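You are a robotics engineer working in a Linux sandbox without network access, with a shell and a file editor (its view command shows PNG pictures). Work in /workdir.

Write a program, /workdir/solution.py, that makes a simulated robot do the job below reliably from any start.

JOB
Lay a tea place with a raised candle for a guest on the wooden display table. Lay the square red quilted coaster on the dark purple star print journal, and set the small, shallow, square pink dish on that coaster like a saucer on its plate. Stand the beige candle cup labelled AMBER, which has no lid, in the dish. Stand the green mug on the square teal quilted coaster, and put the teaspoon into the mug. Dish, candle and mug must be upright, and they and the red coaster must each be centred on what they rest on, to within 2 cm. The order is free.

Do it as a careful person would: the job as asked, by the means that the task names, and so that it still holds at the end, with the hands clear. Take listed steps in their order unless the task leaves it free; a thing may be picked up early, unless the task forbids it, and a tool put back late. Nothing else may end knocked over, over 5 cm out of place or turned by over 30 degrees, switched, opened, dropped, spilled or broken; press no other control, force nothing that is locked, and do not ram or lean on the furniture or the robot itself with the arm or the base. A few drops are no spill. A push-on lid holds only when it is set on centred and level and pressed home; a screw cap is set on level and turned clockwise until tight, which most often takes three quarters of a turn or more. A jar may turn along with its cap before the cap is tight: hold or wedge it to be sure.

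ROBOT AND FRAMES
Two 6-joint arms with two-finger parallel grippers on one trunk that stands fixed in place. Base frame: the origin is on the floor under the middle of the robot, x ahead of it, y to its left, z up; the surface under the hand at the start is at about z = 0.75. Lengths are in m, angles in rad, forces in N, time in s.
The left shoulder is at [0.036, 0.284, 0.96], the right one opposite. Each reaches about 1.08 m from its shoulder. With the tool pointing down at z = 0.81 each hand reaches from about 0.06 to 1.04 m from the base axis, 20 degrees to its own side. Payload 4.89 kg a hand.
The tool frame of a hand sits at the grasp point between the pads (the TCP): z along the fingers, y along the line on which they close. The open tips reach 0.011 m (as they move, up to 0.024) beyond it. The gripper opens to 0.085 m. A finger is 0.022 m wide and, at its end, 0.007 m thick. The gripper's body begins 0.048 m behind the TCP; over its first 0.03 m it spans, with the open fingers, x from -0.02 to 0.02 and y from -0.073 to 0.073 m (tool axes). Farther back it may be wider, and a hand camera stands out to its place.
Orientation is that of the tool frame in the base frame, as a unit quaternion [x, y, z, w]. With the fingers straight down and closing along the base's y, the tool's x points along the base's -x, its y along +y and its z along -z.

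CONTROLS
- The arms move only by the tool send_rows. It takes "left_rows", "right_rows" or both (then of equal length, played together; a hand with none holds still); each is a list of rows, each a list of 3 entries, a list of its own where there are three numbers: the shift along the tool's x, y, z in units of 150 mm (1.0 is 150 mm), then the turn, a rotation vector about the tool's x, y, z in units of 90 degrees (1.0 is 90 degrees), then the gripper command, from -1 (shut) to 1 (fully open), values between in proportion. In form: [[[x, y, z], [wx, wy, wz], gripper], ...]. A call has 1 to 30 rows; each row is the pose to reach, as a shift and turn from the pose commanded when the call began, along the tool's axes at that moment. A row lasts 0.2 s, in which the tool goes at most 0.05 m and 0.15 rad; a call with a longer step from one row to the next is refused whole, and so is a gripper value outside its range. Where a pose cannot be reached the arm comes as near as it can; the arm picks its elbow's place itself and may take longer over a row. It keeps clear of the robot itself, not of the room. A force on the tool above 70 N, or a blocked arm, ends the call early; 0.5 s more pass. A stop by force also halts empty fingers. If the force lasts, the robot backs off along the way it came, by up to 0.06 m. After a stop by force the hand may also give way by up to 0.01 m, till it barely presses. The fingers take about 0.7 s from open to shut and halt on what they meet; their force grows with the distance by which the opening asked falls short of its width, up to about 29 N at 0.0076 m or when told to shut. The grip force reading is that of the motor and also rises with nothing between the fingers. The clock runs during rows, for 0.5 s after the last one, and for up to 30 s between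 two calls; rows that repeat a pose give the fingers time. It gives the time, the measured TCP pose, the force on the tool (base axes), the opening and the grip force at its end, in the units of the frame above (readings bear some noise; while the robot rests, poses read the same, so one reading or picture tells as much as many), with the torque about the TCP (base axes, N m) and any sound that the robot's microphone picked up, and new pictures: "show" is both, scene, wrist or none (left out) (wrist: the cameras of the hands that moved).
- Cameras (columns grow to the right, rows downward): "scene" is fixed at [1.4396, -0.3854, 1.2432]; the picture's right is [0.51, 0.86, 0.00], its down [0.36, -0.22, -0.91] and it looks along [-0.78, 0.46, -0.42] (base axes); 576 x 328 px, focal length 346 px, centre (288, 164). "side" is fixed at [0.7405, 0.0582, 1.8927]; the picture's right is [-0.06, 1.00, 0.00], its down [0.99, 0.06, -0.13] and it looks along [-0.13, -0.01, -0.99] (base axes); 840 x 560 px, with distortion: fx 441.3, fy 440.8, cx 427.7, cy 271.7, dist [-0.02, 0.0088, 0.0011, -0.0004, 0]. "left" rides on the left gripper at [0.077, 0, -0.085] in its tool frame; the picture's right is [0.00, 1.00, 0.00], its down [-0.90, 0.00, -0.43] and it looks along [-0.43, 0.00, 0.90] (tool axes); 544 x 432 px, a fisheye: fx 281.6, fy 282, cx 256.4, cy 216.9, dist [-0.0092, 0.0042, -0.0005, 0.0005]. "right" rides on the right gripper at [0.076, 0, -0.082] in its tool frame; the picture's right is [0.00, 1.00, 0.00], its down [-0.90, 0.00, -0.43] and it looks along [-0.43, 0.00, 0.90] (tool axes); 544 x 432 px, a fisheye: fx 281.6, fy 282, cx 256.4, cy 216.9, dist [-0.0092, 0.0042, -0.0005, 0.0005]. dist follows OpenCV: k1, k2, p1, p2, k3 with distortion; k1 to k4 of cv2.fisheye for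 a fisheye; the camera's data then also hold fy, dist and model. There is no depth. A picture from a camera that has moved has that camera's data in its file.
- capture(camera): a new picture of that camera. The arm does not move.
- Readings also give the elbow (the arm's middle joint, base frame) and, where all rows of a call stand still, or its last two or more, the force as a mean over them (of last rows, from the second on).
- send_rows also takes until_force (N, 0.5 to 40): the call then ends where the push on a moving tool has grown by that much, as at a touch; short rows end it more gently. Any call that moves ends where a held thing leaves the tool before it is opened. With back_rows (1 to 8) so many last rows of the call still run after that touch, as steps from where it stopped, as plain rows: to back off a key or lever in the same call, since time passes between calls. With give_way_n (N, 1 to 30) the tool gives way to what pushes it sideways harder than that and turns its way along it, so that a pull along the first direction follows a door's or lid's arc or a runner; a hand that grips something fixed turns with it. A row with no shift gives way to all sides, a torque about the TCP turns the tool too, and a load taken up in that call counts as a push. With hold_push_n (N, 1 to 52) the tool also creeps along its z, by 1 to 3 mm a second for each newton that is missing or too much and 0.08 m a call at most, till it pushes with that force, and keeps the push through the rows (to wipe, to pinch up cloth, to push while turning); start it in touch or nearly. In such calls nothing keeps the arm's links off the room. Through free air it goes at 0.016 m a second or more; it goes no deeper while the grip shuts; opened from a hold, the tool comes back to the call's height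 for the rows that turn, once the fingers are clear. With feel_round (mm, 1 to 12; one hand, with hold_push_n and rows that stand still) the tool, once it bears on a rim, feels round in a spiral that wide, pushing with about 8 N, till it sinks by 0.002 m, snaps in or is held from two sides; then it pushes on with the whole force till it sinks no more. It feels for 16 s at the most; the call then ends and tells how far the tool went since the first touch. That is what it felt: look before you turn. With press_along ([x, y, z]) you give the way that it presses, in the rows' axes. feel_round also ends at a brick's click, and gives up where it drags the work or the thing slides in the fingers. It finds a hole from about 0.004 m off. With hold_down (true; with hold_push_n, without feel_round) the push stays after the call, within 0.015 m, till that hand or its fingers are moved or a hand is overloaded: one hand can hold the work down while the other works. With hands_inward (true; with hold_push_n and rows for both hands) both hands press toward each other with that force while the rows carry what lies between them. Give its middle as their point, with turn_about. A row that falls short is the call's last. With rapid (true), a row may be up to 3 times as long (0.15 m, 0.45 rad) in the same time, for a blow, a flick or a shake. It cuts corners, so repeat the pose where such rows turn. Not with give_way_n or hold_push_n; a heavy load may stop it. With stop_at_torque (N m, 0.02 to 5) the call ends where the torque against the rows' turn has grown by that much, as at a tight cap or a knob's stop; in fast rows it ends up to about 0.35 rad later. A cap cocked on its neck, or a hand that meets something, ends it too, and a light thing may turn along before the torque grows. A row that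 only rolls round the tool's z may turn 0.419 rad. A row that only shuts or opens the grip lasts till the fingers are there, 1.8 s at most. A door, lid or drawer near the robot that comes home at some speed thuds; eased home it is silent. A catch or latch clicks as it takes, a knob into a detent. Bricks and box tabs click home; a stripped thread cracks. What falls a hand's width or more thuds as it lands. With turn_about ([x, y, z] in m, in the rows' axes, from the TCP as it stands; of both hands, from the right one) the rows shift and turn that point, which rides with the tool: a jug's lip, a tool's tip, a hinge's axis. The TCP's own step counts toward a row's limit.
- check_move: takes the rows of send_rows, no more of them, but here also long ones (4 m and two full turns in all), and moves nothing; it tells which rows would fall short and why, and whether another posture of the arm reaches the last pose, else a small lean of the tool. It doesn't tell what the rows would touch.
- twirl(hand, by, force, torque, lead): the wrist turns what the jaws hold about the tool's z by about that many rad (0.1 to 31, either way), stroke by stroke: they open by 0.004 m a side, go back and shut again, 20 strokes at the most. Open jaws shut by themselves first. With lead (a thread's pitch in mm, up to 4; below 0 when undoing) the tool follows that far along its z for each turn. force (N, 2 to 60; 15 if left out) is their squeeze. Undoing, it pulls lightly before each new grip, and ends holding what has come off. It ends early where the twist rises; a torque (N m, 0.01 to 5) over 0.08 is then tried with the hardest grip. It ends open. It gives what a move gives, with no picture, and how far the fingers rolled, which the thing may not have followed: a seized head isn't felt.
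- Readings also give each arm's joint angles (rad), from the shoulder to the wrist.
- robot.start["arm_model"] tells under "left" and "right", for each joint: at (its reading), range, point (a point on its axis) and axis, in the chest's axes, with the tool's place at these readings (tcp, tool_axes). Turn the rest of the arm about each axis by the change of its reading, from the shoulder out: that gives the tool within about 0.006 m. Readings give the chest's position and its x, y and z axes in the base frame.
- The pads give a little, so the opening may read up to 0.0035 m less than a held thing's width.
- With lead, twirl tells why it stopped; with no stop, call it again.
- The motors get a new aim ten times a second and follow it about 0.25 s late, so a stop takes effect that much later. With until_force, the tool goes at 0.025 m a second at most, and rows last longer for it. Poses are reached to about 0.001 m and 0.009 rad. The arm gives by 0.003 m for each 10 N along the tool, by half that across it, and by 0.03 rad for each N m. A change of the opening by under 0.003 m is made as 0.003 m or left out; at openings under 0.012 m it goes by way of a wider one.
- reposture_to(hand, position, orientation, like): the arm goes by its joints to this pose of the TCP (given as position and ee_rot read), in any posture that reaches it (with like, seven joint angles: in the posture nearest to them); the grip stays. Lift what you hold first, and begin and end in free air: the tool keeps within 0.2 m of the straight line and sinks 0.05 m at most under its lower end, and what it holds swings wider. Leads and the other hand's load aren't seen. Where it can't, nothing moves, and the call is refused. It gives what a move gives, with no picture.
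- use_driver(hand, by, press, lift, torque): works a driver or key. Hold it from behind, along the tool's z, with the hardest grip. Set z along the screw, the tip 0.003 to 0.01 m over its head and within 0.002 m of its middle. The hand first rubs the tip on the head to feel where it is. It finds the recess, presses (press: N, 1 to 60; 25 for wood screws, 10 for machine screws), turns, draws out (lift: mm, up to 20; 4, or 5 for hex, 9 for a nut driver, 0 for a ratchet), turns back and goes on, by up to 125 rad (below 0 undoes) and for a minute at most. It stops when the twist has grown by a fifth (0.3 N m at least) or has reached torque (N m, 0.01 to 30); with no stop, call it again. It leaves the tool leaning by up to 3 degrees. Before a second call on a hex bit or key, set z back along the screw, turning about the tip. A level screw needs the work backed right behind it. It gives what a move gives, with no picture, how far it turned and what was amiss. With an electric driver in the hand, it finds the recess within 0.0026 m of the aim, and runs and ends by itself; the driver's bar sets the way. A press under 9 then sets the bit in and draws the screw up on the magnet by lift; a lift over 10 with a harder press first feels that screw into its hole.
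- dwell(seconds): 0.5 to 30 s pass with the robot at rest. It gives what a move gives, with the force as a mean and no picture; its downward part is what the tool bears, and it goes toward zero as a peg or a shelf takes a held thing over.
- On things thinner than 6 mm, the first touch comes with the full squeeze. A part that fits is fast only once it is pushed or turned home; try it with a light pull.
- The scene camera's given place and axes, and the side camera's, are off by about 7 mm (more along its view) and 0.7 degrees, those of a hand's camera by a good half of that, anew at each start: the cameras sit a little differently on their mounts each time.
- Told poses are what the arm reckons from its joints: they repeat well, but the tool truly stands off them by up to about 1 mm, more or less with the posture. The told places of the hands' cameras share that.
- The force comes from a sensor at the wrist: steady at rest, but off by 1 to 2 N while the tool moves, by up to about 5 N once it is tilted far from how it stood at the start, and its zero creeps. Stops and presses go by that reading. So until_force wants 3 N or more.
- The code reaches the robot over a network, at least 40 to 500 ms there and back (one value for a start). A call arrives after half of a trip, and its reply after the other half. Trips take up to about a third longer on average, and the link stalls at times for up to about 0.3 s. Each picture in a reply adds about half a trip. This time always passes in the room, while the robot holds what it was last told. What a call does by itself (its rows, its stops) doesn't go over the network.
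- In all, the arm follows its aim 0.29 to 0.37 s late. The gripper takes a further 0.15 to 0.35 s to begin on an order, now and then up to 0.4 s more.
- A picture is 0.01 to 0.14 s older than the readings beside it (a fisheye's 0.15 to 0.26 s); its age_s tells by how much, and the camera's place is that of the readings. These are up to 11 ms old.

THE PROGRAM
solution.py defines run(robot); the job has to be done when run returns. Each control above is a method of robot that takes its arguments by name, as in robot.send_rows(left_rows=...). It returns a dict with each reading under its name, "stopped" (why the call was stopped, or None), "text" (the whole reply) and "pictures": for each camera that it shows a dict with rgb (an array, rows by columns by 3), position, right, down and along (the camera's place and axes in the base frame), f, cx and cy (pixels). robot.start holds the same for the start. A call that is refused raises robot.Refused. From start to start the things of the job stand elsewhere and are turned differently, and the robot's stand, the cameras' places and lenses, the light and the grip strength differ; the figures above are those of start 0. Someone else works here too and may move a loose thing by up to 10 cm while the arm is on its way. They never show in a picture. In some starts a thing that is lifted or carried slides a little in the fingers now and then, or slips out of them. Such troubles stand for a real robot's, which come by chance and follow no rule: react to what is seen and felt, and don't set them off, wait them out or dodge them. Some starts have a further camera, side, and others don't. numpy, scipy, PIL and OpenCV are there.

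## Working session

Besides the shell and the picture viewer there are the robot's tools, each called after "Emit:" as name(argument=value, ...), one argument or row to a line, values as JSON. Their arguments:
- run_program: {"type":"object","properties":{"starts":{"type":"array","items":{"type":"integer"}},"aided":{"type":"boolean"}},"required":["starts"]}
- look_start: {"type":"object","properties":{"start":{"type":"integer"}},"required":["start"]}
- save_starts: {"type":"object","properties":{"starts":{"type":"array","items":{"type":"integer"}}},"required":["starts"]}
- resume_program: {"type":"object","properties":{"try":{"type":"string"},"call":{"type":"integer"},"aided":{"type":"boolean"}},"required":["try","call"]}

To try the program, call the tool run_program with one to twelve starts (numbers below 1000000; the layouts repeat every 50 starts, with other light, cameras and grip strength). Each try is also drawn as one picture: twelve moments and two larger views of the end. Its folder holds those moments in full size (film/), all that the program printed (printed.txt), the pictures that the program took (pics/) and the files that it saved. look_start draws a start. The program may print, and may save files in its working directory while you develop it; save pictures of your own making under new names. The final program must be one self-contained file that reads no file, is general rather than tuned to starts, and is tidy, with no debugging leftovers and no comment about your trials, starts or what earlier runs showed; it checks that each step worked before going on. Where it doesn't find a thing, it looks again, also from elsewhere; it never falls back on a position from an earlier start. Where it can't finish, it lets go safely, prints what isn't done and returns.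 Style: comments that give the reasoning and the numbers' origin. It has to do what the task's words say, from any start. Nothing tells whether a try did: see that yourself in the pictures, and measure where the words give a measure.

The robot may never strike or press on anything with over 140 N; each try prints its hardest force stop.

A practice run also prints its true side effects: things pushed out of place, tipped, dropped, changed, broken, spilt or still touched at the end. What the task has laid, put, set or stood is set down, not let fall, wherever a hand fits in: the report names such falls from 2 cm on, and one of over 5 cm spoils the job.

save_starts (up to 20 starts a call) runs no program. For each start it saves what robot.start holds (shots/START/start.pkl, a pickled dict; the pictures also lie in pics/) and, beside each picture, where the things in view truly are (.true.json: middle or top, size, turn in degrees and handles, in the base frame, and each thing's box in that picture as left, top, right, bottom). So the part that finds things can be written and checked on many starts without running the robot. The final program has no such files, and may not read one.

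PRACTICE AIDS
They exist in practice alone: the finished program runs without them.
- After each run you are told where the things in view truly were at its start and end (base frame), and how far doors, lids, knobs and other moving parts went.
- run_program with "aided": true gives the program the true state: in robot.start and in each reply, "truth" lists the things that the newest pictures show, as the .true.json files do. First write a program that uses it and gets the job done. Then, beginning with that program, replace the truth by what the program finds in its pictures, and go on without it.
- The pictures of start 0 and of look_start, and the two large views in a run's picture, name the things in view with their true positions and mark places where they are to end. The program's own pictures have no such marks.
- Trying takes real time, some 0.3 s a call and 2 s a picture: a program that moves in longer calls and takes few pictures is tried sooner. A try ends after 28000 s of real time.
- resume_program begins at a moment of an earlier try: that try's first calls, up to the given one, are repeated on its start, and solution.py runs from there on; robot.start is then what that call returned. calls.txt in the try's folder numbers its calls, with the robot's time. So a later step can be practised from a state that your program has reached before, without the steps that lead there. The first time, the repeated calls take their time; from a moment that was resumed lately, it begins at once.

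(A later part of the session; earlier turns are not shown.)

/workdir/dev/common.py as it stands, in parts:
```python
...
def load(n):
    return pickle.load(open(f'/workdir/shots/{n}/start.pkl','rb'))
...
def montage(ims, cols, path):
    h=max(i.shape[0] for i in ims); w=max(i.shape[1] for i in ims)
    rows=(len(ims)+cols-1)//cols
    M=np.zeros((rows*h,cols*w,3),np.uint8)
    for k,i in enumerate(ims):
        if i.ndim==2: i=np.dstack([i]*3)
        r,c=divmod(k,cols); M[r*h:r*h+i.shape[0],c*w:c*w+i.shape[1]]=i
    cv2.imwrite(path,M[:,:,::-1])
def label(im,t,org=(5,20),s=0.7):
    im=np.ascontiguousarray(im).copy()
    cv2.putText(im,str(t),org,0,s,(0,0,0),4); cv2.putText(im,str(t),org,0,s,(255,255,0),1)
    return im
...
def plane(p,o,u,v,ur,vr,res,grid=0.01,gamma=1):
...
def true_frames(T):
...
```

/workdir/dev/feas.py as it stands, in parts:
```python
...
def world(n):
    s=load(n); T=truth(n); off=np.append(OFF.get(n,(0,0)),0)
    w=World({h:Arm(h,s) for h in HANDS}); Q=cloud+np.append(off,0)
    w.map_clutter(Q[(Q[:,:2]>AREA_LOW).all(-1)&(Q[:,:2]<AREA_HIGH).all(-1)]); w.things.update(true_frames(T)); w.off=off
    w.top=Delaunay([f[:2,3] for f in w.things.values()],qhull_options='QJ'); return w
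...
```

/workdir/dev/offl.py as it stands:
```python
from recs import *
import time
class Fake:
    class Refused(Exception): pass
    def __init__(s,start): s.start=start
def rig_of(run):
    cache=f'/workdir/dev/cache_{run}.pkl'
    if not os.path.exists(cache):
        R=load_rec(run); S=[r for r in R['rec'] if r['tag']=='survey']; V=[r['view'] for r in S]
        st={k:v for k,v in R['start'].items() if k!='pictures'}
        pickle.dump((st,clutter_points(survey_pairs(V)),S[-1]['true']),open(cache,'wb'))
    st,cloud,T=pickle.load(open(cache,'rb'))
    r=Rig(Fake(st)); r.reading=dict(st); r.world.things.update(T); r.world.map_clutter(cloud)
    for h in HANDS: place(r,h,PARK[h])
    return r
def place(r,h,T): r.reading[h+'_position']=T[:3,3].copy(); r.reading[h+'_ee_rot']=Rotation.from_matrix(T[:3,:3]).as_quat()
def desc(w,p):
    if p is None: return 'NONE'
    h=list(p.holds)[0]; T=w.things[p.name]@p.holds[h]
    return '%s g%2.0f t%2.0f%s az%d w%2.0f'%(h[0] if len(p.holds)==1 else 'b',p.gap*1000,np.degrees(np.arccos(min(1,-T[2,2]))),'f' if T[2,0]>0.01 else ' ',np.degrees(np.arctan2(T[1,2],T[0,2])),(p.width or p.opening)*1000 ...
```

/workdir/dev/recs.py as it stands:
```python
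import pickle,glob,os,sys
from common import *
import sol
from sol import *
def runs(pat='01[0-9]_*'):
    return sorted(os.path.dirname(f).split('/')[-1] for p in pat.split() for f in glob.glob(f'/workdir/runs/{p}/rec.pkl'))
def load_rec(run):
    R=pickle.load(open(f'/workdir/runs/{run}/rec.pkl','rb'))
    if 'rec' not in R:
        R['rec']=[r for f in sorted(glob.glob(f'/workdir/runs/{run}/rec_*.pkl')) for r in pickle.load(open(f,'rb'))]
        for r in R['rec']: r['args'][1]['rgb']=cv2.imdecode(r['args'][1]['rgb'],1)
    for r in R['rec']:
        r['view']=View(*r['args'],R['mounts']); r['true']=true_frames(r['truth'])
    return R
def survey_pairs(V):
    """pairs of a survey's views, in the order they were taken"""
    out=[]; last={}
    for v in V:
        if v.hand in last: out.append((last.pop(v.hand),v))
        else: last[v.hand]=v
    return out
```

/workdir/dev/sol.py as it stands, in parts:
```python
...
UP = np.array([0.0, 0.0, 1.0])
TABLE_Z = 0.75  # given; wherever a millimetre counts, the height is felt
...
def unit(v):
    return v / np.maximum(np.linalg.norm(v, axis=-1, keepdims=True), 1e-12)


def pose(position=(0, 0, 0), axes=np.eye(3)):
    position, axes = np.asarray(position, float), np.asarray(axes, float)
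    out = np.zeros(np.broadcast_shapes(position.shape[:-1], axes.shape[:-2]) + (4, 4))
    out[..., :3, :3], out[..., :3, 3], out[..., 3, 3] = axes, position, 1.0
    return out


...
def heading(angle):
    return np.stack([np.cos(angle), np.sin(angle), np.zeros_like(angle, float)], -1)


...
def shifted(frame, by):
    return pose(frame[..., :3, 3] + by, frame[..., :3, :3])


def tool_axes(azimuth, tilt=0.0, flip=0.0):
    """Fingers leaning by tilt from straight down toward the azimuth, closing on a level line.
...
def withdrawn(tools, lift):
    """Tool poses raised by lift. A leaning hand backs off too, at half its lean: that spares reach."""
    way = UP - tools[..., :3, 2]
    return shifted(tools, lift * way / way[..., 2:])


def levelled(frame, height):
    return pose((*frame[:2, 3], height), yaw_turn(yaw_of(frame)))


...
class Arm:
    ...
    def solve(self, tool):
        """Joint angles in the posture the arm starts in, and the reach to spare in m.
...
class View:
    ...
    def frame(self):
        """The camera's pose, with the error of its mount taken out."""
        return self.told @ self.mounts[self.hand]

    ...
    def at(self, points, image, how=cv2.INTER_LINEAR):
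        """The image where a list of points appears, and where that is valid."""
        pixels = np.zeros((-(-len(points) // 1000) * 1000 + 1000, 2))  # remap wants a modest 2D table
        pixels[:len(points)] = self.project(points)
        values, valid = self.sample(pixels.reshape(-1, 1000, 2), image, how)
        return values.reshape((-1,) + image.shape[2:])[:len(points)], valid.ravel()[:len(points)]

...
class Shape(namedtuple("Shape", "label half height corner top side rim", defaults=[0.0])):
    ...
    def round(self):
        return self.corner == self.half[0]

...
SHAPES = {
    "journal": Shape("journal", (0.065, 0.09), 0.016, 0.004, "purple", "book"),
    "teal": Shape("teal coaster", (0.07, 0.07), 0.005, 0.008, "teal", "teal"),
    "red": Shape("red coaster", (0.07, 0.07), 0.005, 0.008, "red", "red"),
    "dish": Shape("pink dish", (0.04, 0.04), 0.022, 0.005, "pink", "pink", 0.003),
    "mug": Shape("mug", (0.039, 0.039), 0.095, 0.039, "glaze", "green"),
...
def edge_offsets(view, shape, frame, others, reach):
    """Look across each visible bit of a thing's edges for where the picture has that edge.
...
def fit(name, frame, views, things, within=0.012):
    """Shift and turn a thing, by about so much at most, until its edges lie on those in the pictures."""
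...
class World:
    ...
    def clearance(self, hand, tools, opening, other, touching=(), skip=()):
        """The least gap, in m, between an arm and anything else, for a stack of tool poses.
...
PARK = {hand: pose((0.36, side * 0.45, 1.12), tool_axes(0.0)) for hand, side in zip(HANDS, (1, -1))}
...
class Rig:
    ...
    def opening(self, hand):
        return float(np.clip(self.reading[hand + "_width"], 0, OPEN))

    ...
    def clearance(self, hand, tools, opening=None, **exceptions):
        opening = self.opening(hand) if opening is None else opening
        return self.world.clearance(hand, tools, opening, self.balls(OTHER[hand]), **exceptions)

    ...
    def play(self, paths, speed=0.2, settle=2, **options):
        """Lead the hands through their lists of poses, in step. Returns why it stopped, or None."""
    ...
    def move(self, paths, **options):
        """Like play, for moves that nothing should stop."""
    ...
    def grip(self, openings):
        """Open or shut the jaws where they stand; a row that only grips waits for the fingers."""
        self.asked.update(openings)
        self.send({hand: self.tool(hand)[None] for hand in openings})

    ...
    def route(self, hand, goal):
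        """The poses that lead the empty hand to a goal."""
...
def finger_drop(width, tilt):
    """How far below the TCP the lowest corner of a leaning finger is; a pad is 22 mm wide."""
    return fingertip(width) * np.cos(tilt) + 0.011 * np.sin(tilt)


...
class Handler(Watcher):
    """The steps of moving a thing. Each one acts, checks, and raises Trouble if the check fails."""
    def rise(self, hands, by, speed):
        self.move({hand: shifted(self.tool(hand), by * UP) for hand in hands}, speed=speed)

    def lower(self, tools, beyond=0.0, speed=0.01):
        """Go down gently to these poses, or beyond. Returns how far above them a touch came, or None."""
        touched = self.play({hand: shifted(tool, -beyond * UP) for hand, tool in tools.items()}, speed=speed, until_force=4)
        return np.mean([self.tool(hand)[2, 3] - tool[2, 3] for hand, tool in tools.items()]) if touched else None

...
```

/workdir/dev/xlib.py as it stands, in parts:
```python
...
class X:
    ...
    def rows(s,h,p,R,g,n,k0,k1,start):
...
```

Emit:
run_program(
  starts=[50,77],
  aided=true,
)

```text
start 50: the program ran to its end; ended at 234 s after 142 calls; force stops 0; side effects: none; picture: runs/023_start50/film.png
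truly, at the start (base frame, m): quilted blossom print coaster middle [0.502, 0.221, 0.752], turned 6.0 degrees; cloth-bound star print journal middle [0.692, 0.174, 0.758], turned 2.0 degrees; pin dish middle [1.032, -0.053, 0.761], turned -14.0 degrees; scented candle middle [1.055, 0.152, 0.794], turned 128.0 degrees; mug middle [0.602, -0.038, 0.797], turned -90.0 degrees; quilted tiger print coaster middle [0.428, -0.022, 0.752], turned -3.0 degrees; teaspoon middle [0.536, -0.203, 0.757], turned -86.0 degrees; folded orange grove print pyjama shorts middle [0.516, 0.449, 0.802], turned -92.0 degrees; folded orange grove print pyjama shorts middle [0.511, 0.446, 0.781], turned -90.0 degrees; folded orange grove print pyjama shorts middle [0.506, 0.449, 0.76], turned -92.0 degrees; thank-you card middle [0.69, -0.25, 0.75], turned -88.0 degrees; ticket roll middle [0.7, -0.1, 0.778], turned -90.0 degrees; thank-you card middle [0.69, -0.36, 0.75], turned -92.0 degrees; quilted tiger print clutch middle [0.841, 0.511, 1.034], turned -93.0 degrees
truly, at the end (base frame, m): quilted blossom print coaster middle [0.502, 0.221, 0.752], turned 6.0 degrees; cloth-bound star print journal middle [0.692, 0.174, 0.758], turned 2.0 degrees; pin dish middle [1.032, -0.053, 0.761], turned -14.0 degrees; scented candle middle [1.055, 0.152, 0.794], turned 128.0 degrees; mug middle [0.602, -0.038, 0.797], turned -90.0 degrees; quilted tiger print coaster middle [0.428, -0.022, 0.752], turned -3.0 degrees; teaspoon middle [0.536, -0.177, 0.757], turned -22.0 degrees; ticket roll middle [0.7, -0.1, 0.778], turned -90.0 degrees; thank-you card middle [0.69, -0.25, 0.75], turned -88.0 degrees; thank-you card middle [0.69, -0.36, 0.75], turned -92.0 degrees; folded orange grove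 print pyjama shorts middle [0.516, 0.449, 0.802], turned -92.0 degrees; security tag pin middle [0.815, -0.342, 0.765], turned -90.0 degrees; security tag middle [0.815, -0.35, 0.76], turned -90.0 degrees; folded orange grove print pyjama shorts middle [0.511, 0.446, 0.781], turned -90.0 degrees; gift tag middle [0.66, -0.51, 0.75], turned -90.0 degrees; folded orange grove print pyjama shorts middle [0.506, 0.449, 0.76], turned -92.0 degrees
{'centre': [0.536, -0.203, 0.757], 'size': [0.14, 0.029, 0.014], 'yaw': -86.0, 'tilt': 0, 'foot_top_z': [0.75, 0.764], 'handles': [[0.534, -0.184, 0.757]]}
-0.055 1.5 touch -1.1 f0.0 | z 0.4 f-0.6 | shut w0.0 f3.7 z2.0 | up w0.0 dz0 tilt5 
-0.055 0.7 touch -1.3 f-0.1 | z -0.8 f0.1 | shut w8.9 f2.4 z0.2 | up w8.9 dz13 tilt3 
-0.055 0 touch -1.1 f0.1 | z -1.1 f0.1 | shut w2.9 f15.2 z5.7 | up w0.0 dz0 tilt13 
-0.055 -0.7 touch -1.2 f-0.5 | z -1.2 f2.0 | shut w9.1 f3.3 z-0.6 | up w0.0 dz0 tilt13 
-0.055 2.5 touch -1.2 f-0.6 | z 0.9 f-1.3 | shut w0.0 f1.5 z2.1 | up w0.0 dz0 tilt0 
-0.055 1.5 touch -1.3 f0.4 | z -0.1 f-0.5 | shut w8.9 f-0.2 z0.4 | up w8.9 dz14 tilt3 
-0.055 0.7 touch -1.3 f0.0 | z -0.1 f-1.0 | shut w2.4 f15.1 z6.4 | up w0.0 dz0 tilt13 
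-0.055 0 touch -1.3 f-0.4 | z -1.3 f-0.4 | shut w2.9 f15.7 z5.7 | up w2.9 dz4 tilt85 
-0.055 -0.7 touch -1.2 f0.0 | z -1.2 f2.3 | shut w0.0 f9.8 z1.7 | up w0.0 dz0 tilt5 
-0.055 2.5 touch -1.3 f0.4 | z 0.6 f-0.6 | shut w0.0 f3.8 z2.3 | up w0.0 dz0 tilt0 
-0.04 1.5 touch -1.4 f-0.5 | z -0.2 f-0.1 | shut w2.4 f3.5 z1.3 | up w2.4 dz16 tilt90 
-0.04 0 touch -1.2 f-0.2 | z -1.2 f-0.2 | shut w2.4 f4.5 z1.1 | up w2.4 dz14 tilt90 
-0.04 2.5 touch -1.4 f-0.1 | z 0.8 f-1.3 | shut w2.9 f3.2 z2.5 | up w2.9 dz13 tilt91 
-0.04 3.5 touch -1.2 f0.3 | z 1.8 f-0.5 | shut w2.4 f12.7 z6.9 | up w2.4 dz4 tilt89

start 77: the program ran to its end; ended at 204 s after 141 calls; force stops 0; side effects: none; picture: runs/023_start77/film.png
truly, at the start (base frame, m): quilted blossom print coaster middle [0.439, 0.211, 0.752], turned -14.0 degrees; cloth-bound star print journal middle [0.693, 0.175, 0.758], turned -176.0 degrees; pin dish middle [0.997, -0.018, 0.761], turned -150.0 degrees; scented candle middle [1.073, 0.113, 0.794], turned 40.0 degrees; mug middle [0.82, -0.038, 0.797], turned -90.0 degrees; quilted tiger print coaster middle [0.43, 0.021, 0.752], turned -88.0 degrees; teaspoon middle [0.437, -0.231, 0.757], turned -143.0 degrees; quilted tiger print clutch middle [0.841, 0.511, 1.034], turned -93.0 degrees; folded orange grove print pyjama shorts middle [0.516, 0.449, 0.802], turned -92.0 degrees; folded orange grove print pyjama shorts middle [0.511, 0.446, 0.781], turned -90.0 degrees; thank-you card middle [0.69, -0.25, 0.75], turned -88.0 degrees; folded orange grove print pyjama shorts middle [0.506, 0.449, 0.76], turned -92.0 degrees; ticket roll middle [0.7, -0.1, 0.778], turned -90.0 degrees; thank-you card middle [0.69, -0.36, 0.75], turned -92.0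 degrees; quilted tiger print tote bag middle [0.926, 0.518, 1.053], turned -93.0 degrees; star print scrunchie middle [0.744, 0.548, 0.765], turned -90.0 degrees
truly, at the end (base frame, m): quilted blossom print coaster middle [0.439, 0.211, 0.752], turned -14.0 degrees; cloth-bound star print journal middle [0.693, 0.175, 0.758], turned -176.0 degrees; pin dish middle [0.997, -0.018, 0.761], turned -150.0 degrees; scented candle middle [1.073, 0.113, 0.794], turned 40.0 degrees; mug middle [0.82, -0.038, 0.797], turned -90.0 degrees; quilted tiger print coaster middle [0.43, 0.021, 0.752], turned -88.0 degrees; teaspoon middle [0.425, -0.214, 0.758], turned -150.0 degrees; thank-you card middle [0.69, -0.25, 0.75], turned -88.0 degrees; ticket roll middle [0.7, -0.1, 0.778], turned -90.0 degrees; thank-you card middle [0.69, -0.36, 0.75], turned -92.0 degrees; folded orange grove print pyjama shorts middle [0.516, 0.449, 0.802], turned -92.0 degrees; folded orange grove print pyjama shorts middle [0.511, 0.446, 0.781], turned -90.0 degrees; gift tag middle [0.66, -0.51, 0.75], turned -90.0 degrees; security tag pin middle [0.815, -0.342, 0.765], turned -90.0 degrees; folded orange grove print pyjama shorts middle [0.506, 0.449, 0.76], turned -92.0 degrees; security tag middle [0.815, -0.35, 0.76], turned -90.0 degrees
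{'centre': [0.437, -0.231, 0.757], 'size': [0.14, 0.029, 0.014], 'yaw': -143.0, 'tilt': 0, 'foot_top_z': [0.75, 0.764], 'handles': [[0.452, -0.219, 0.757]]}
-0.055 1.5 touch -1.7 f0.5 | z 0.0 f0.1 | shut w0.0 f6.7 z1.7 | up w0.0 dz0 tilt5 
-0.055 0.7 touch -1.6 f1.1 | z -0.9 f0.3 | shut w9.2 f0.9 z-0.7 | up w8.8 dz14 tilt3 
-0.055 0 touch -1.6 f0.4 | z -1.6 f0.4 | shut w3.6 f15.6 z4.4 | up w2.8 dz4 tilt92 
-0.055 -0.7 touch -1.6 f0.7 | z -1.6 f3.2 | shut w8.8 f2.6 z-1.0 | up w8.8 dz12 tilt176 
-0.055 2.5 touch -1.6 f1.1 | z 0.4 f-0.1 | shut w9.2 f0.0 z0.4 | up w9.2 dz3 tilt175 
-0.055 1.5 touch -1.7 f1.4 | z -0.8 f0.7 | shut w8.8 f0.6 z-0.8 | up w8.8 dz14 tilt176 
-0.055 0.7 touch -1.8 f0.5 | z -1.0 f0.5 | shut w8.8 f0.6 z-0.9 | up w8.8 dz14 tilt176 
-0.055 0 touch -1.6 f0.6 | z -1.6 f0.6 | shut w8.8 f4.0 z-1.1 | up w8.8 dz13 tilt176 
-0.055 -0.7 touch -1.6 f0.9 | z -1.6 f3.3 | shut w8.8 f7.4 z-0.9 | up w8.8 dz12 tilt176 
-0.055 2.5 touch -1.8 f0.8 | z 0.3 f0.3 | shut w9.2 f0.4 z0.2 | up w9.2 dz13 tilt176 
-0.04 1.5 touch -1.8 f0.8 | z 0.2 f-0.4 | shut w8.8 f-0.3 z0.2 | up w8.8 dz13 tilt176 
-0.04 0 touch -1.7 f1.0 | z -1.7 f1.0 | shut w8.8 f2.4 z-0.8 | up w8.8 dz13 tilt176 
-0.04 2.5 touch -1.8 f1.4 | z 0.2 f0.7 | shut w8.8 f0.7 z0.2 | up w8.8 dz13 tilt176 
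-0.04 3.5 touch -1.6 f0.9 | z 1.8 f0.0 | shut w8.8 f0.2 z1.8 | up w8.8 dz11 tilt176
```

View /workdir/view/a.png

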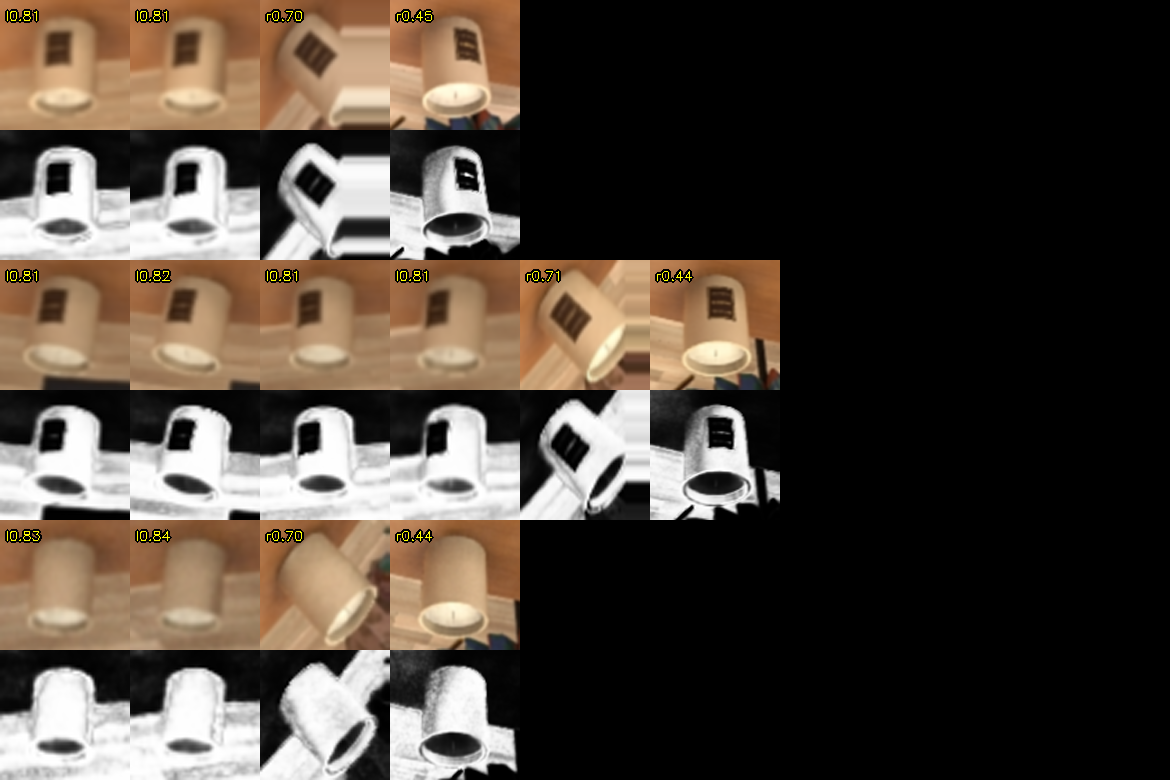

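```bash
cd /workdir/dev; cat > exp_spoon.py <<'EOF'
import sys,pickle
sys.path.insert(0,'/workdir/dev')
from sol import *
from common import true_frames
def run(robot):
    g=Handler(robot); T={t['name']:t for t in robot.start['truth']}; h='right'
    def see():
        for t in robot.capture(camera='scene')['truth']: T[t['name']]=t
        return true_frames(T)['spoon'], T['teaspoon'].get('tilt',0)
    g.move({'left':PARK['left']}); S,_=see()
    g.world.things.update(true_frames(T)); g.grip({h:0.03}); first=True; flip=None
    # side pictures
    for k,az in enumerate((np.pi/2,-np.pi/2)):
        for f in (0,):
            A=S[:3,:3]@tool_axes(az,math.radians(50),f); tool=pose(S[:3,3]-0.075*(S[:3,:3]@heading(az))+0.065*UP,A)
            if g.clearance(h,tool[None])[0]>0.003:
                with suppress(Trouble):
                    g.move({h:g.route(h,tool)},settle=4); robot.capture(camera=h); pickle.dump(S,open('S.pkl','wb')); print('side',k)
    for x,tilt,mode in [(x,t,m) for x in (-0.025,-0.035,-0.045) for m in ('step','shut','w5') for t in (0,20)]:
        S,t0=see(); S=levelled(S,TABLE_Z); tl=math.radians(tilt)
        c=[S@pose((x,0,finger_drop(0.008,tl)+0.001),tool_axes(0,tl,f)) for f in (0,1)]
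        if flip is None: flip=np.argmax([g.clearance(h,t[None],0.03,touching=('spoon',))[0]-0.001*abs(g.world.arms[h].solve(t)[0][5]) for t in c])
        tool=c[flip]
        if first: g.move({h:g.route(h,withdrawn(tool,0.07))}); first=False
        g.move({h:withdrawn(tool,0.016)},speed=0.1)
        t=g.lower({h:tool},beyond=0.005)
        g.rise([h],0.001,0.02); z=g.tool(h)[2,3]-tool[2,3]
        if mode=='step': g.grip({h:0.013})
        g.grip({h:0.005 if mode=='w5' else 0.0}); w=g.opening(h); f2=g.reading[h+'_force'][2]; z2=g.tool(h)[2,3]-tool[2,3]; st=g.reading['stopped']; gf=g.reading[h+'_grip_force']
        g.play({h:shifted(tool,0.012*UP)},speed=0.04); w2=g.opening(h); S2,t2=see()
        g.play({h:shifted(tool,0.0*UP)},speed=0.04); g.grip({h:0.03}); g.play({h:shifted(tool,0.02*UP)},speed=0.1)
        print(x,tilt,mode,'was%d t%.1f | w%.1f g%.0f f%.0f dz%.1f | w%.1f up%.0f tilt%d'%(t0,(t or 0)*1000,w*1000,gf,f2,(z2-z)*1000,w2*1000,1000*(T['teaspoon']['centre'][2]-0.757),t2),(st or '')[30:60])
EOF
cat > t_x.py <<'EOF'
from offl import *
for run in runs('014_start0 016_start1 016_start19 016_start33 022_*'):
    R=load_rec(run); out=[]; rows=[]
    for r in R['rec'][:70]:
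        v=r['view']; C=r['true'].get('candle')
        if C is None or not (r['tag']=='survey' or r['tag']=='inspect candle'): continue
        eye=v.frame[:3,3]; d=np.linalg.norm(eye-C[:3,3]); u=unit((C[:3,3]-eye)*(1,1,0))
        P=C[:3,3]+0.08*UP+np.array([0.012*u+s*np.cross(UP,u) for s in (-0.012,-0.006,0.006,0.012)])
        t,ok=v.at(P,v.tint)
        if not ok.all(): continue
        rows.append(np.median(t,0))
        if r['tag']!='survey':
            F=edge_offsets(v,SHAPES['candle'],C,[],0.001); f=fit('candle',C,[v],{},0.003)
            out.append('d%.2f el%.0f m%.2f'%(d,np.degrees(np.arcsin(unit(eye-C[:3,3])[2])),f.match))
    print(run,np.round(np.percentile(rows,[15,50,85],axis=0).T,2).tolist(),out,flush=True)
EOF
OMP_NUM_THREADS=1 python3 t_x.py
```

```text
016_start1 [[-0.32, -0.3, -0.28], [0.23, 0.26, 0.29], [0.61, 0.68, 0.71]] ['d0.39 el47 m0.68', 'd0.34 el48 m0.77']
016_start19 [[-0.37, -0.32, -0.28], [0.22, 0.27, 0.3], [0.45, 0.61, 0.65]] ['d0.45 el33 m0.52', 'd0.33 el49 m0.57']
016_start33 [[-0.33, -0.32, -0.31], [0.28, 0.29, 0.31], [0.65, 0.68, 0.7]] ['d0.33 el35 m0.67', 'd0.34 el48 m0.73']
022_start15 [[-0.31, -0.31, -0.3], [0.26, 0.3, 0.31], [0.61, 0.67, 0.7]] ['d0.46 el33 m0.52', 'd0.32 el35 m0.59', 'd0.32 el34 m0.63', 'd0.39 el33 m0.54']
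022_start22 [[-0.31, -0.31, -0.3], [0.27, 0.3, 0.31], [0.58, 0.62, 0.64]] []
022_start23 [[-0.33, -0.32, -0.3], [0.27, 0.28, 0.31], [0.59, 0.66, 0.68]] []
022_start50 [[-0.3, -0.29, -0.27], [0.24, 0.28, 0.3], [0.43, 0.56, 0.6]] ['d0.40 el47 m0.57', 'd0.40 el47 m0.58', 'd0.32 el35 m0.69']
022_start62 [[-0.3, -0.3, -0.29], [0.25, 0.29, 0.3], [0.53, 0.58, 0.61]] ['d0.33 el34 m0.69', 'd0.33 el34 m0.67']
022_start77 [[-0.31, -0.3, -0.28], [0.25, 0.3, 0.31], [0.52, 0.63, 0.67]] ['d0.32 el35 m0.67', 'd0.32 el35 m0.66']
```

Emit:
run_program(
  starts=[50,77,15],
  aided=true,
)

```text
start 50: the program ran to its end; ended at 323 s after 192 calls; force stops 0; side effects: none; picture: runs/024_start50/film.png
truly, at the start (base frame, m): quilted blossom print coaster middle [0.502, 0.221, 0.752], turned 6.0 degrees; cloth-bound star print journal middle [0.692, 0.174, 0.758], turned 2.0 degrees; pin dish middle [1.032, -0.053, 0.761], turned -14.0 degrees; scented candle middle [1.055, 0.152, 0.794], turned 128.0 degrees; mug middle [0.602, -0.038, 0.797], turned -90.0 degrees; quilted tiger print coaster middle [0.428, -0.022, 0.752], turned -3.0 degrees; teaspoon middle [0.536, -0.203, 0.757], turned -86.0 degrees; folded orange grove print pyjama shorts middle [0.516, 0.449, 0.802], turned -92.0 degrees; folded orange grove print pyjama shorts middle [0.511, 0.446, 0.781], turned -90.0 degrees; folded orange grove print pyjama shorts middle [0.506, 0.449, 0.76], turned -92.0 degrees; thank-you card middle [0.69, -0.25, 0.75], turned -88.0 degrees; ticket roll middle [0.7, -0.1, 0.778], turned -90.0 degrees; thank-you card middle [0.69, -0.36, 0.75], turned -92.0 degrees; quilted tiger print clutch middle [0.841, 0.511, 1.034], turned -93.0 degrees
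truly, at the end (base frame, m): quilted blossom print coaster middle [0.502, 0.221, 0.752], turned 6.0 degrees; cloth-bound star print journal middle [0.692, 0.174, 0.758], turned 2.0 degrees; pin dish middle [1.032, -0.053, 0.761], turned -14.0 degrees; scented candle middle [1.055, 0.152, 0.794], turned 128.0 degrees; mug middle [0.602, -0.038, 0.797], turned -90.0 degrees; quilted tiger print coaster middle [0.428, -0.022, 0.752], turned -3.0 degrees; teaspoon middle [0.553, -0.195, 0.757], turned -24.0 degrees; thank-you card middle [0.69, -0.25, 0.75], turned -88.0 degrees; ticket roll middle [0.7, -0.1, 0.778], turned -90.0 degrees; thank-you card middle [0.69, -0.36, 0.75], turned -92.0 degrees; security tag pin middle [0.815, -0.342, 0.765], turned -90.0 degrees; security tag middle [0.815, -0.35, 0.76], turned -90.0 degrees; folded orange grove print pyjama shorts middle [0.516, 0.449, 0.802], turned -92.0 degrees; gift tag middle [0.66, -0.51, 0.75], turned -90.0 degrees; folded orange grove print pyjama shorts middle [0.511, 0.446, 0.781], turned -90.0 degrees; brass tag tray middle [0.815, -0.39, 0.759], turned -90.0 degrees
side 0
-0.025 0 step was0 t-1.3 | w7.9 g44 f0 dz-0.1 | w7.9 up12 tilt0 
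-0.025 20 step was0 t-1.2 | w7.7 g43 f-0 dz0.0 | w7.7 up12 tilt1 
-0.025 0 shut was0 t-1.3 | w7.9 g44 f-1 dz0.0 | w7.9 up13 tilt0 
-0.025 20 shut was0 t-1.2 | w7.7 g44 f-1 dz0.0 | w7.7 up12 tilt0 
-0.025 0 w5 was0 t-1.4 | w7.9 g36 f-1 dz0.0 | w7.9 up12 tilt1 
-0.025 20 w5 was0 t-1.2 | w7.7 g36 f-1 dz-0.1 | w7.7 up13 tilt2 
-0.035 0 step was0 t-1.4 | w8.9 g44 f-1 dz-0.1 | w8.9 up13 tilt0 
-0.035 20 step was0 t-1.3 | w7.9 g44 f-0 dz-0.1 | w7.9 up13 tilt1 
-0.035 0 shut was0 t-1.4 | w8.9 g43 f-1 dz-0.1 | w8.9 up13 tilt0 
-0.035 20 shut was18 t-1.4 | w2.9 g39 f0 dz0.1 | w2.9 up18 tilt91 
-0.035 0 w5 was18 t-1.5 | w7.7 g28 f2 dz1.4 | w2.9 up14 tilt91 
-0.035 20 w5 was18 t-1.1 | w2.9 g24 f-1 dz0.3 | w11.3 up3 tilt93 
-0.045 0 step was13 t-1.1 | w3.1 g39 f6 dz2.0 | w3.1 up11 tilt87 
-0.045 20 step was13 t-1.2 | w2.4 g38 f3 dz1.0 | w2.4 up13 tilt86 
-0.045 0 shut was18 t-1.2 | w3.1 g39 f7 dz2.5 | w3.1 up11 tilt90 
-0.045 20 shut was13 t-1.2 | w2.4 g38 f4 dz1.8 | w2.4 up12 tilt87 
-0.045 0 w5 was18 t-1.3 | w3.1 g17 f4 dz2.2 | w3.1 up12 tilt91 
-0.045 20 w5 was18 t-1.1 | w2.4 g21 f5 dz2.1 | w2.4 up11 tilt91

start 77: the program ran to its end; ended at 315 s after 195 calls; force stops 1, the hardest at 70 N; side effects: none; picture: runs/024_start77/film.png
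truly, at the start (base frame, m): quilted blossom print coaster middle [0.439, 0.211, 0.752], turned -14.0 degrees; cloth-bound star print journal middle [0.693, 0.175, 0.758], turned -176.0 degrees; pin dish middle [0.997, -0.018, 0.761], turned -150.0 degrees; scented candle middle [1.073, 0.113, 0.794], turned 40.0 degrees; mug middle [0.82, -0.038, 0.797], turned -90.0 degrees; quilted tiger print coaster middle [0.43, 0.021, 0.752], turned -88.0 degrees; teaspoon middle [0.437, -0.231, 0.757], turned -143.0 degrees; quilted tiger print clutch middle [0.841, 0.511, 1.034], turned -93.0 degrees; folded orange grove print pyjama shorts middle [0.516, 0.449, 0.802], turned -92.0 degrees; folded orange grove print pyjama shorts middle [0.511, 0.446, 0.781], turned -90.0 degrees; thank-you card middle [0.69, -0.25, 0.75], turned -88.0 degrees; folded orange grove print pyjama shorts middle [0.506, 0.449, 0.76], turned -92.0 degrees; ticket roll middle [0.7, -0.1, 0.778], turned -90.0 degrees; thank-you card middle [0.69, -0.36, 0.75], turned -92.0 degrees; quilted tiger print tote bag middle [0.926, 0.518, 1.053], turned -93.0 degrees; star print scrunchie middle [0.744, 0.548, 0.765], turned -90.0 degrees
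truly, at the end (base frame, m): quilted blossom print coaster middle [0.439, 0.211, 0.752], turned -14.0 degrees; cloth-bound star print journal middle [0.693, 0.175, 0.758], turned -176.0 degrees; pin dish middle [0.997, -0.018, 0.761], turned -150.0 degrees; scented candle middle [1.073, 0.113, 0.794], turned 40.0 degrees; mug middle [0.82, -0.038, 0.797], turned -90.0 degrees; quilted tiger print coaster middle [0.43, 0.021, 0.752], turned -88.0 degrees; teaspoon middle [0.445, -0.3, 0.757], turned 175.0 degrees; thank-you card middle [0.69, -0.25, 0.75], turned -88.0 degrees; thank-you card middle [0.69, -0.36, 0.75], turned -92.0 degrees; gift tag middle [0.66, -0.51, 0.75], turned -90.0 degrees; ticket roll middle [0.7, -0.1, 0.778], turned -90.0 degrees; security tag pin middle [0.815, -0.342, 0.765], turned -90.0 degrees; gift tag middle [0.74, -0.51, 0.75], turned -87.0 degrees; security tag middle [0.815, -0.35, 0.76], turned -90.0 degrees; brass tag tray middle [0.815, -0.39, 0.759], turned -90.0 degrees; security tag pin middle [0.814, -0.422, 0.765], turned -84.0 degrees
side 0
side 1
-0.025 0 step was3 t-1.9 | w8.0 g35 f0 dz0.0 | w8.0 up12 tilt3 
-0.025 20 step was5 t-1.8 | w7.6 g34 f1 dz0.0 | w7.6 up13 tilt5 
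-0.025 0 shut was5 t-1.6 | w8.0 g35 f0 dz-0.1 | w8.0 up13 tilt5 
-0.025 20 shut was5 t-1.8 | w7.6 g34 f1 dz0.0 | w7.6 up13 tilt5 
-0.025 0 w5 was5 t-1.8 | w8.0 g27 f-0 dz0.1 | w8.0 up13 tilt6 
-0.025 20 w5 was5 t-1.9 | w7.6 g28 f1 dz0.0 | w7.6 up13 tilt4 
-0.035 0 step was5 t-1.7 | w8.8 g35 f1 dz-0.1 | w8.8 up13 tilt6 
-0.035 20 step was5 t-1.9 | w8.4 g34 f2 dz-0.1 | w8.4 up13 tilt5 
-0.035 0 shut was5 t-1.8 | w8.8 g35 f1 dz-0.1 | w8.8 up13 tilt6 
-0.035 20 shut was5 t-2.0 | w8.4 g35 f1 dz0.0 | w8.4 up13 tilt5 
-0.035 0 w5 was5 t-1.7 | w8.8 g26 f1 dz0.3 | w2.8 up12 tilt92 
-0.035 20 w5 was18 t-1.9 | w8.4 g27 f1 dz0.0 | w2.8 up0 tilt13 
-0.045 0 step was13 t-1.8 | w3.2 g30 f6 dz1.9 | w3.2 up12 tilt87 
-0.045 20 step was13 t-2.0 | w2.4 g29 f4 dz0.8 | w2.4 up14 tilt87 
-0.045 0 shut was13 t-1.7 | w3.2 g30 f6 dz2.0 | w3.2 up12 tilt86 
-0.045 20 shut was13 t-1.7 | w2.4 g29 f4 dz1.1 | w2.4 up13 tilt87 
-0.045 0 w5 was13 t-1.7 | w3.2 g30 f6 dz1.4 | w3.2 up13 tilt86 
-0.045 20 w5 was18 t-1.7 | w2.4 g16 f6 dz1.9 | w2.4 up12 tilt92

start 15: the program ran to its end; ended at 313 s after 195 calls; force stops 0; side effects: none; picture: runs/024_start15/film.png
truly, at the start (base frame, m): quilted blossom print coaster middle [0.434, 0.128, 0.752], turned 168.0 degrees; cloth-bound star print journal middle [0.665, 0.15, 0.758], turned -105.0 degrees; pin dish middle [0.84, -0.07, 0.761], turned 11.0 degrees; scented candle middle [1.055, 0.068, 0.794], turned 30.0 degrees; mug middle [0.73, -0.044, 0.797], turned -90.0 degrees; quilted tiger print coaster middle [0.532, -0.044, 0.752], turned -90.0 degrees; teaspoon middle [0.553, -0.351, 0.757], turned 21.0 degrees; folded orange grove print pyjama shorts middle [0.516, 0.399, 0.802], turned -92.0 degrees; ticket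 roll middle [0.7, -0.15, 0.778], turned -90.0 degrees; thank-you card middle [0.69, -0.3, 0.75], turned -88.0 degrees; folded orange grove print pyjama shorts middle [0.511, 0.396, 0.781], turned -90.0 degrees; quilted tiger print clutch middle [0.841, 0.461, 1.034], turned -93.0 degrees; embossing press lever middle [0.956, -0.46, 1.013], turned to -0.0 degrees (shut 0.0, open 58.0); folded orange grove print pyjama shorts middle [0.506, 0.399, 0.76], turned -92.0 degrees; thank-you card middle [0.69, -0.41, 0.75], turned -92.0 degrees; security tag pin middle [0.815, -0.392, 0.765], turned -90.0 degrees
truly, at the end (base frame, m): quilted blossom print coaster middle [0.434, 0.128, 0.752], turned 168.0 degrees; cloth-bound star print journal middle [0.665, 0.15, 0.758], turned -105.0 degrees; pin dish middle [0.84, -0.07, 0.761], turned 11.0 degrees; scented candle middle [1.055, 0.068, 0.794], turned 30.0 degrees; mug middle [0.73, -0.044, 0.797], turned -90.0 degrees; quilted tiger print coaster middle [0.532, -0.044, 0.752], turned -90.0 degrees; teaspoon middle [0.557, -0.351, 0.757], turned 17.0 degrees; thank-you card middle [0.69, -0.41, 0.75], turned -92.0 degrees; thank-you card middle [0.69, -0.3, 0.75], turned -88.0 degrees; gift tag middle [0.66, -0.56, 0.75], turned -90.0 degrees; ticket roll middle [0.7, -0.15, 0.778], turned -90.0 degrees; security tag pin middle [0.815, -0.392, 0.765], turned -90.0 degrees; gift tag middle [0.74, -0.56, 0.75], turned -87.0 degrees; security tag middle [0.815, -0.4, 0.76], turned -90.0 degrees; brass tag tray middle [0.815, -0.44, 0.759], turned -90.0 degrees; security tag pin middle [0.814, -0.472, 0.765], turned -84.0 degrees
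truly, parts that move: embossing press lever turns from 0 (shut) to 58 (open) degrees: -0 at the start, -0 to -0 on the way, -0 at the end; ticket printer print key slides from 0 (shut) to 2 (open) mm: -0 at the start, -0 to -0 on the way, -0 at the end
side 0
side 1
-0.025 0 step was0 t-1.8 | w8.0 g36 f0 dz0.0 | w8.0 up13 tilt0 
-0.025 20 step was5 t-1.6 | w7.7 g36 f-0 dz0.1 | w7.7 up12 tilt3 
-0.025 0 shut was5 t-1.8 | w8.0 g36 f0 dz-0.1 | w8.0 up13 tilt5 
-0.025 20 shut was5 t-1.8 | w7.7 g36 f-1 dz0.0 | w7.7 up12 tilt5 
-0.025 0 w5 was5 t-1.6 | w8.0 g28 f0 dz0.0 | w8.0 up13 tilt5 
-0.025 20 w5 was5 t-1.7 | w7.7 g29 f0 dz0.0 | w7.7 up12 tilt5 
-0.035 0 step was0 t-1.8 | w8.8 g36 f0 dz0.1 | w8.8 up13 tilt0 
-0.035 20 step was0 t-1.7 | w8.4 g36 f-0 dz0.0 | w8.4 up12 tilt0 
-0.035 0 shut was0 t-1.7 | w8.8 g36 f1 dz0.0 | w8.8 up12 tilt0 
-0.035 20 shut was0 t-1.8 | w8.4 g36 f-0 dz-0.1 | w8.4 up12 tilt0 
-0.035 0 w5 was0 t-1.7 | w8.8 g27 f0 dz-0.1 | w8.8 up12 tilt0 
-0.035 20 w5 was0 t-1.6 | w8.4 g28 f-0 dz0.0 | w8.4 up12 tilt1 
-0.045 0 step was0 t-1.8 | w8.8 g36 f0 dz0.0 | w8.8 up12 tilt1 
-0.045 20 step was0 t-1.6 | w8.8 g35 f-0 dz0.0 | w8.8 up13 tilt0 
-0.045 0 shut was0 t-1.7 | w8.8 g35 f0 dz0.0 | w8.8 up12 tilt0 
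-0.045 20 shut was0 t-1.5 | w8.8 g36 f-0 dz0.1 | w8.8 up12 tilt1 
-0.045 0 w5 was0 t-1.9 | w8.8 g26 f0 dz0.1 | w8.8 up13 tilt1 
-0.045 20 w5 was0 t-1.7 | w8.8 g25 f-0 dz0.0 | w8.8 up13 tilt0
```

```bash
cd /workdir/dev; ls ../runs/024_start15/pics | head -8; grep -n -v -E "send_rows$|capture$" ../runs/024_start77/calls.txt | head -5; cat > t_x.py <<'EOF'
from common import *
import sol
ims=[]
for d in ('024_start15','024_start77'):
    S=pickle.load(open(f'../runs/{d}/S.pkl','rb'))
    for f in sorted(glob.glob(f'../runs/{d}/pics/*_right.png'))[-2:]:
        p={a:(np.array(b) if isinstance(b,list) else b) for a,b in json.load(open(f[:-4]+'.json')).items()}
        p['rgb']=cv2.imread(f)[:,:,::-1].copy()
        ims.append(label(plane(p,S[:3,3],S[:3,0],(0,0,-1),(-0.08,0.08),(-0.03,0.015),0.00017),f[-28:],s=0.5))
montage(ims,1,'../view/a.png')
EOF
python3 t_x.py
```

```text
000_left.json
000_left.png
000_right.json
000_right.png
000_scene.json
000_scene.png
000_side.json
000_side.png
```

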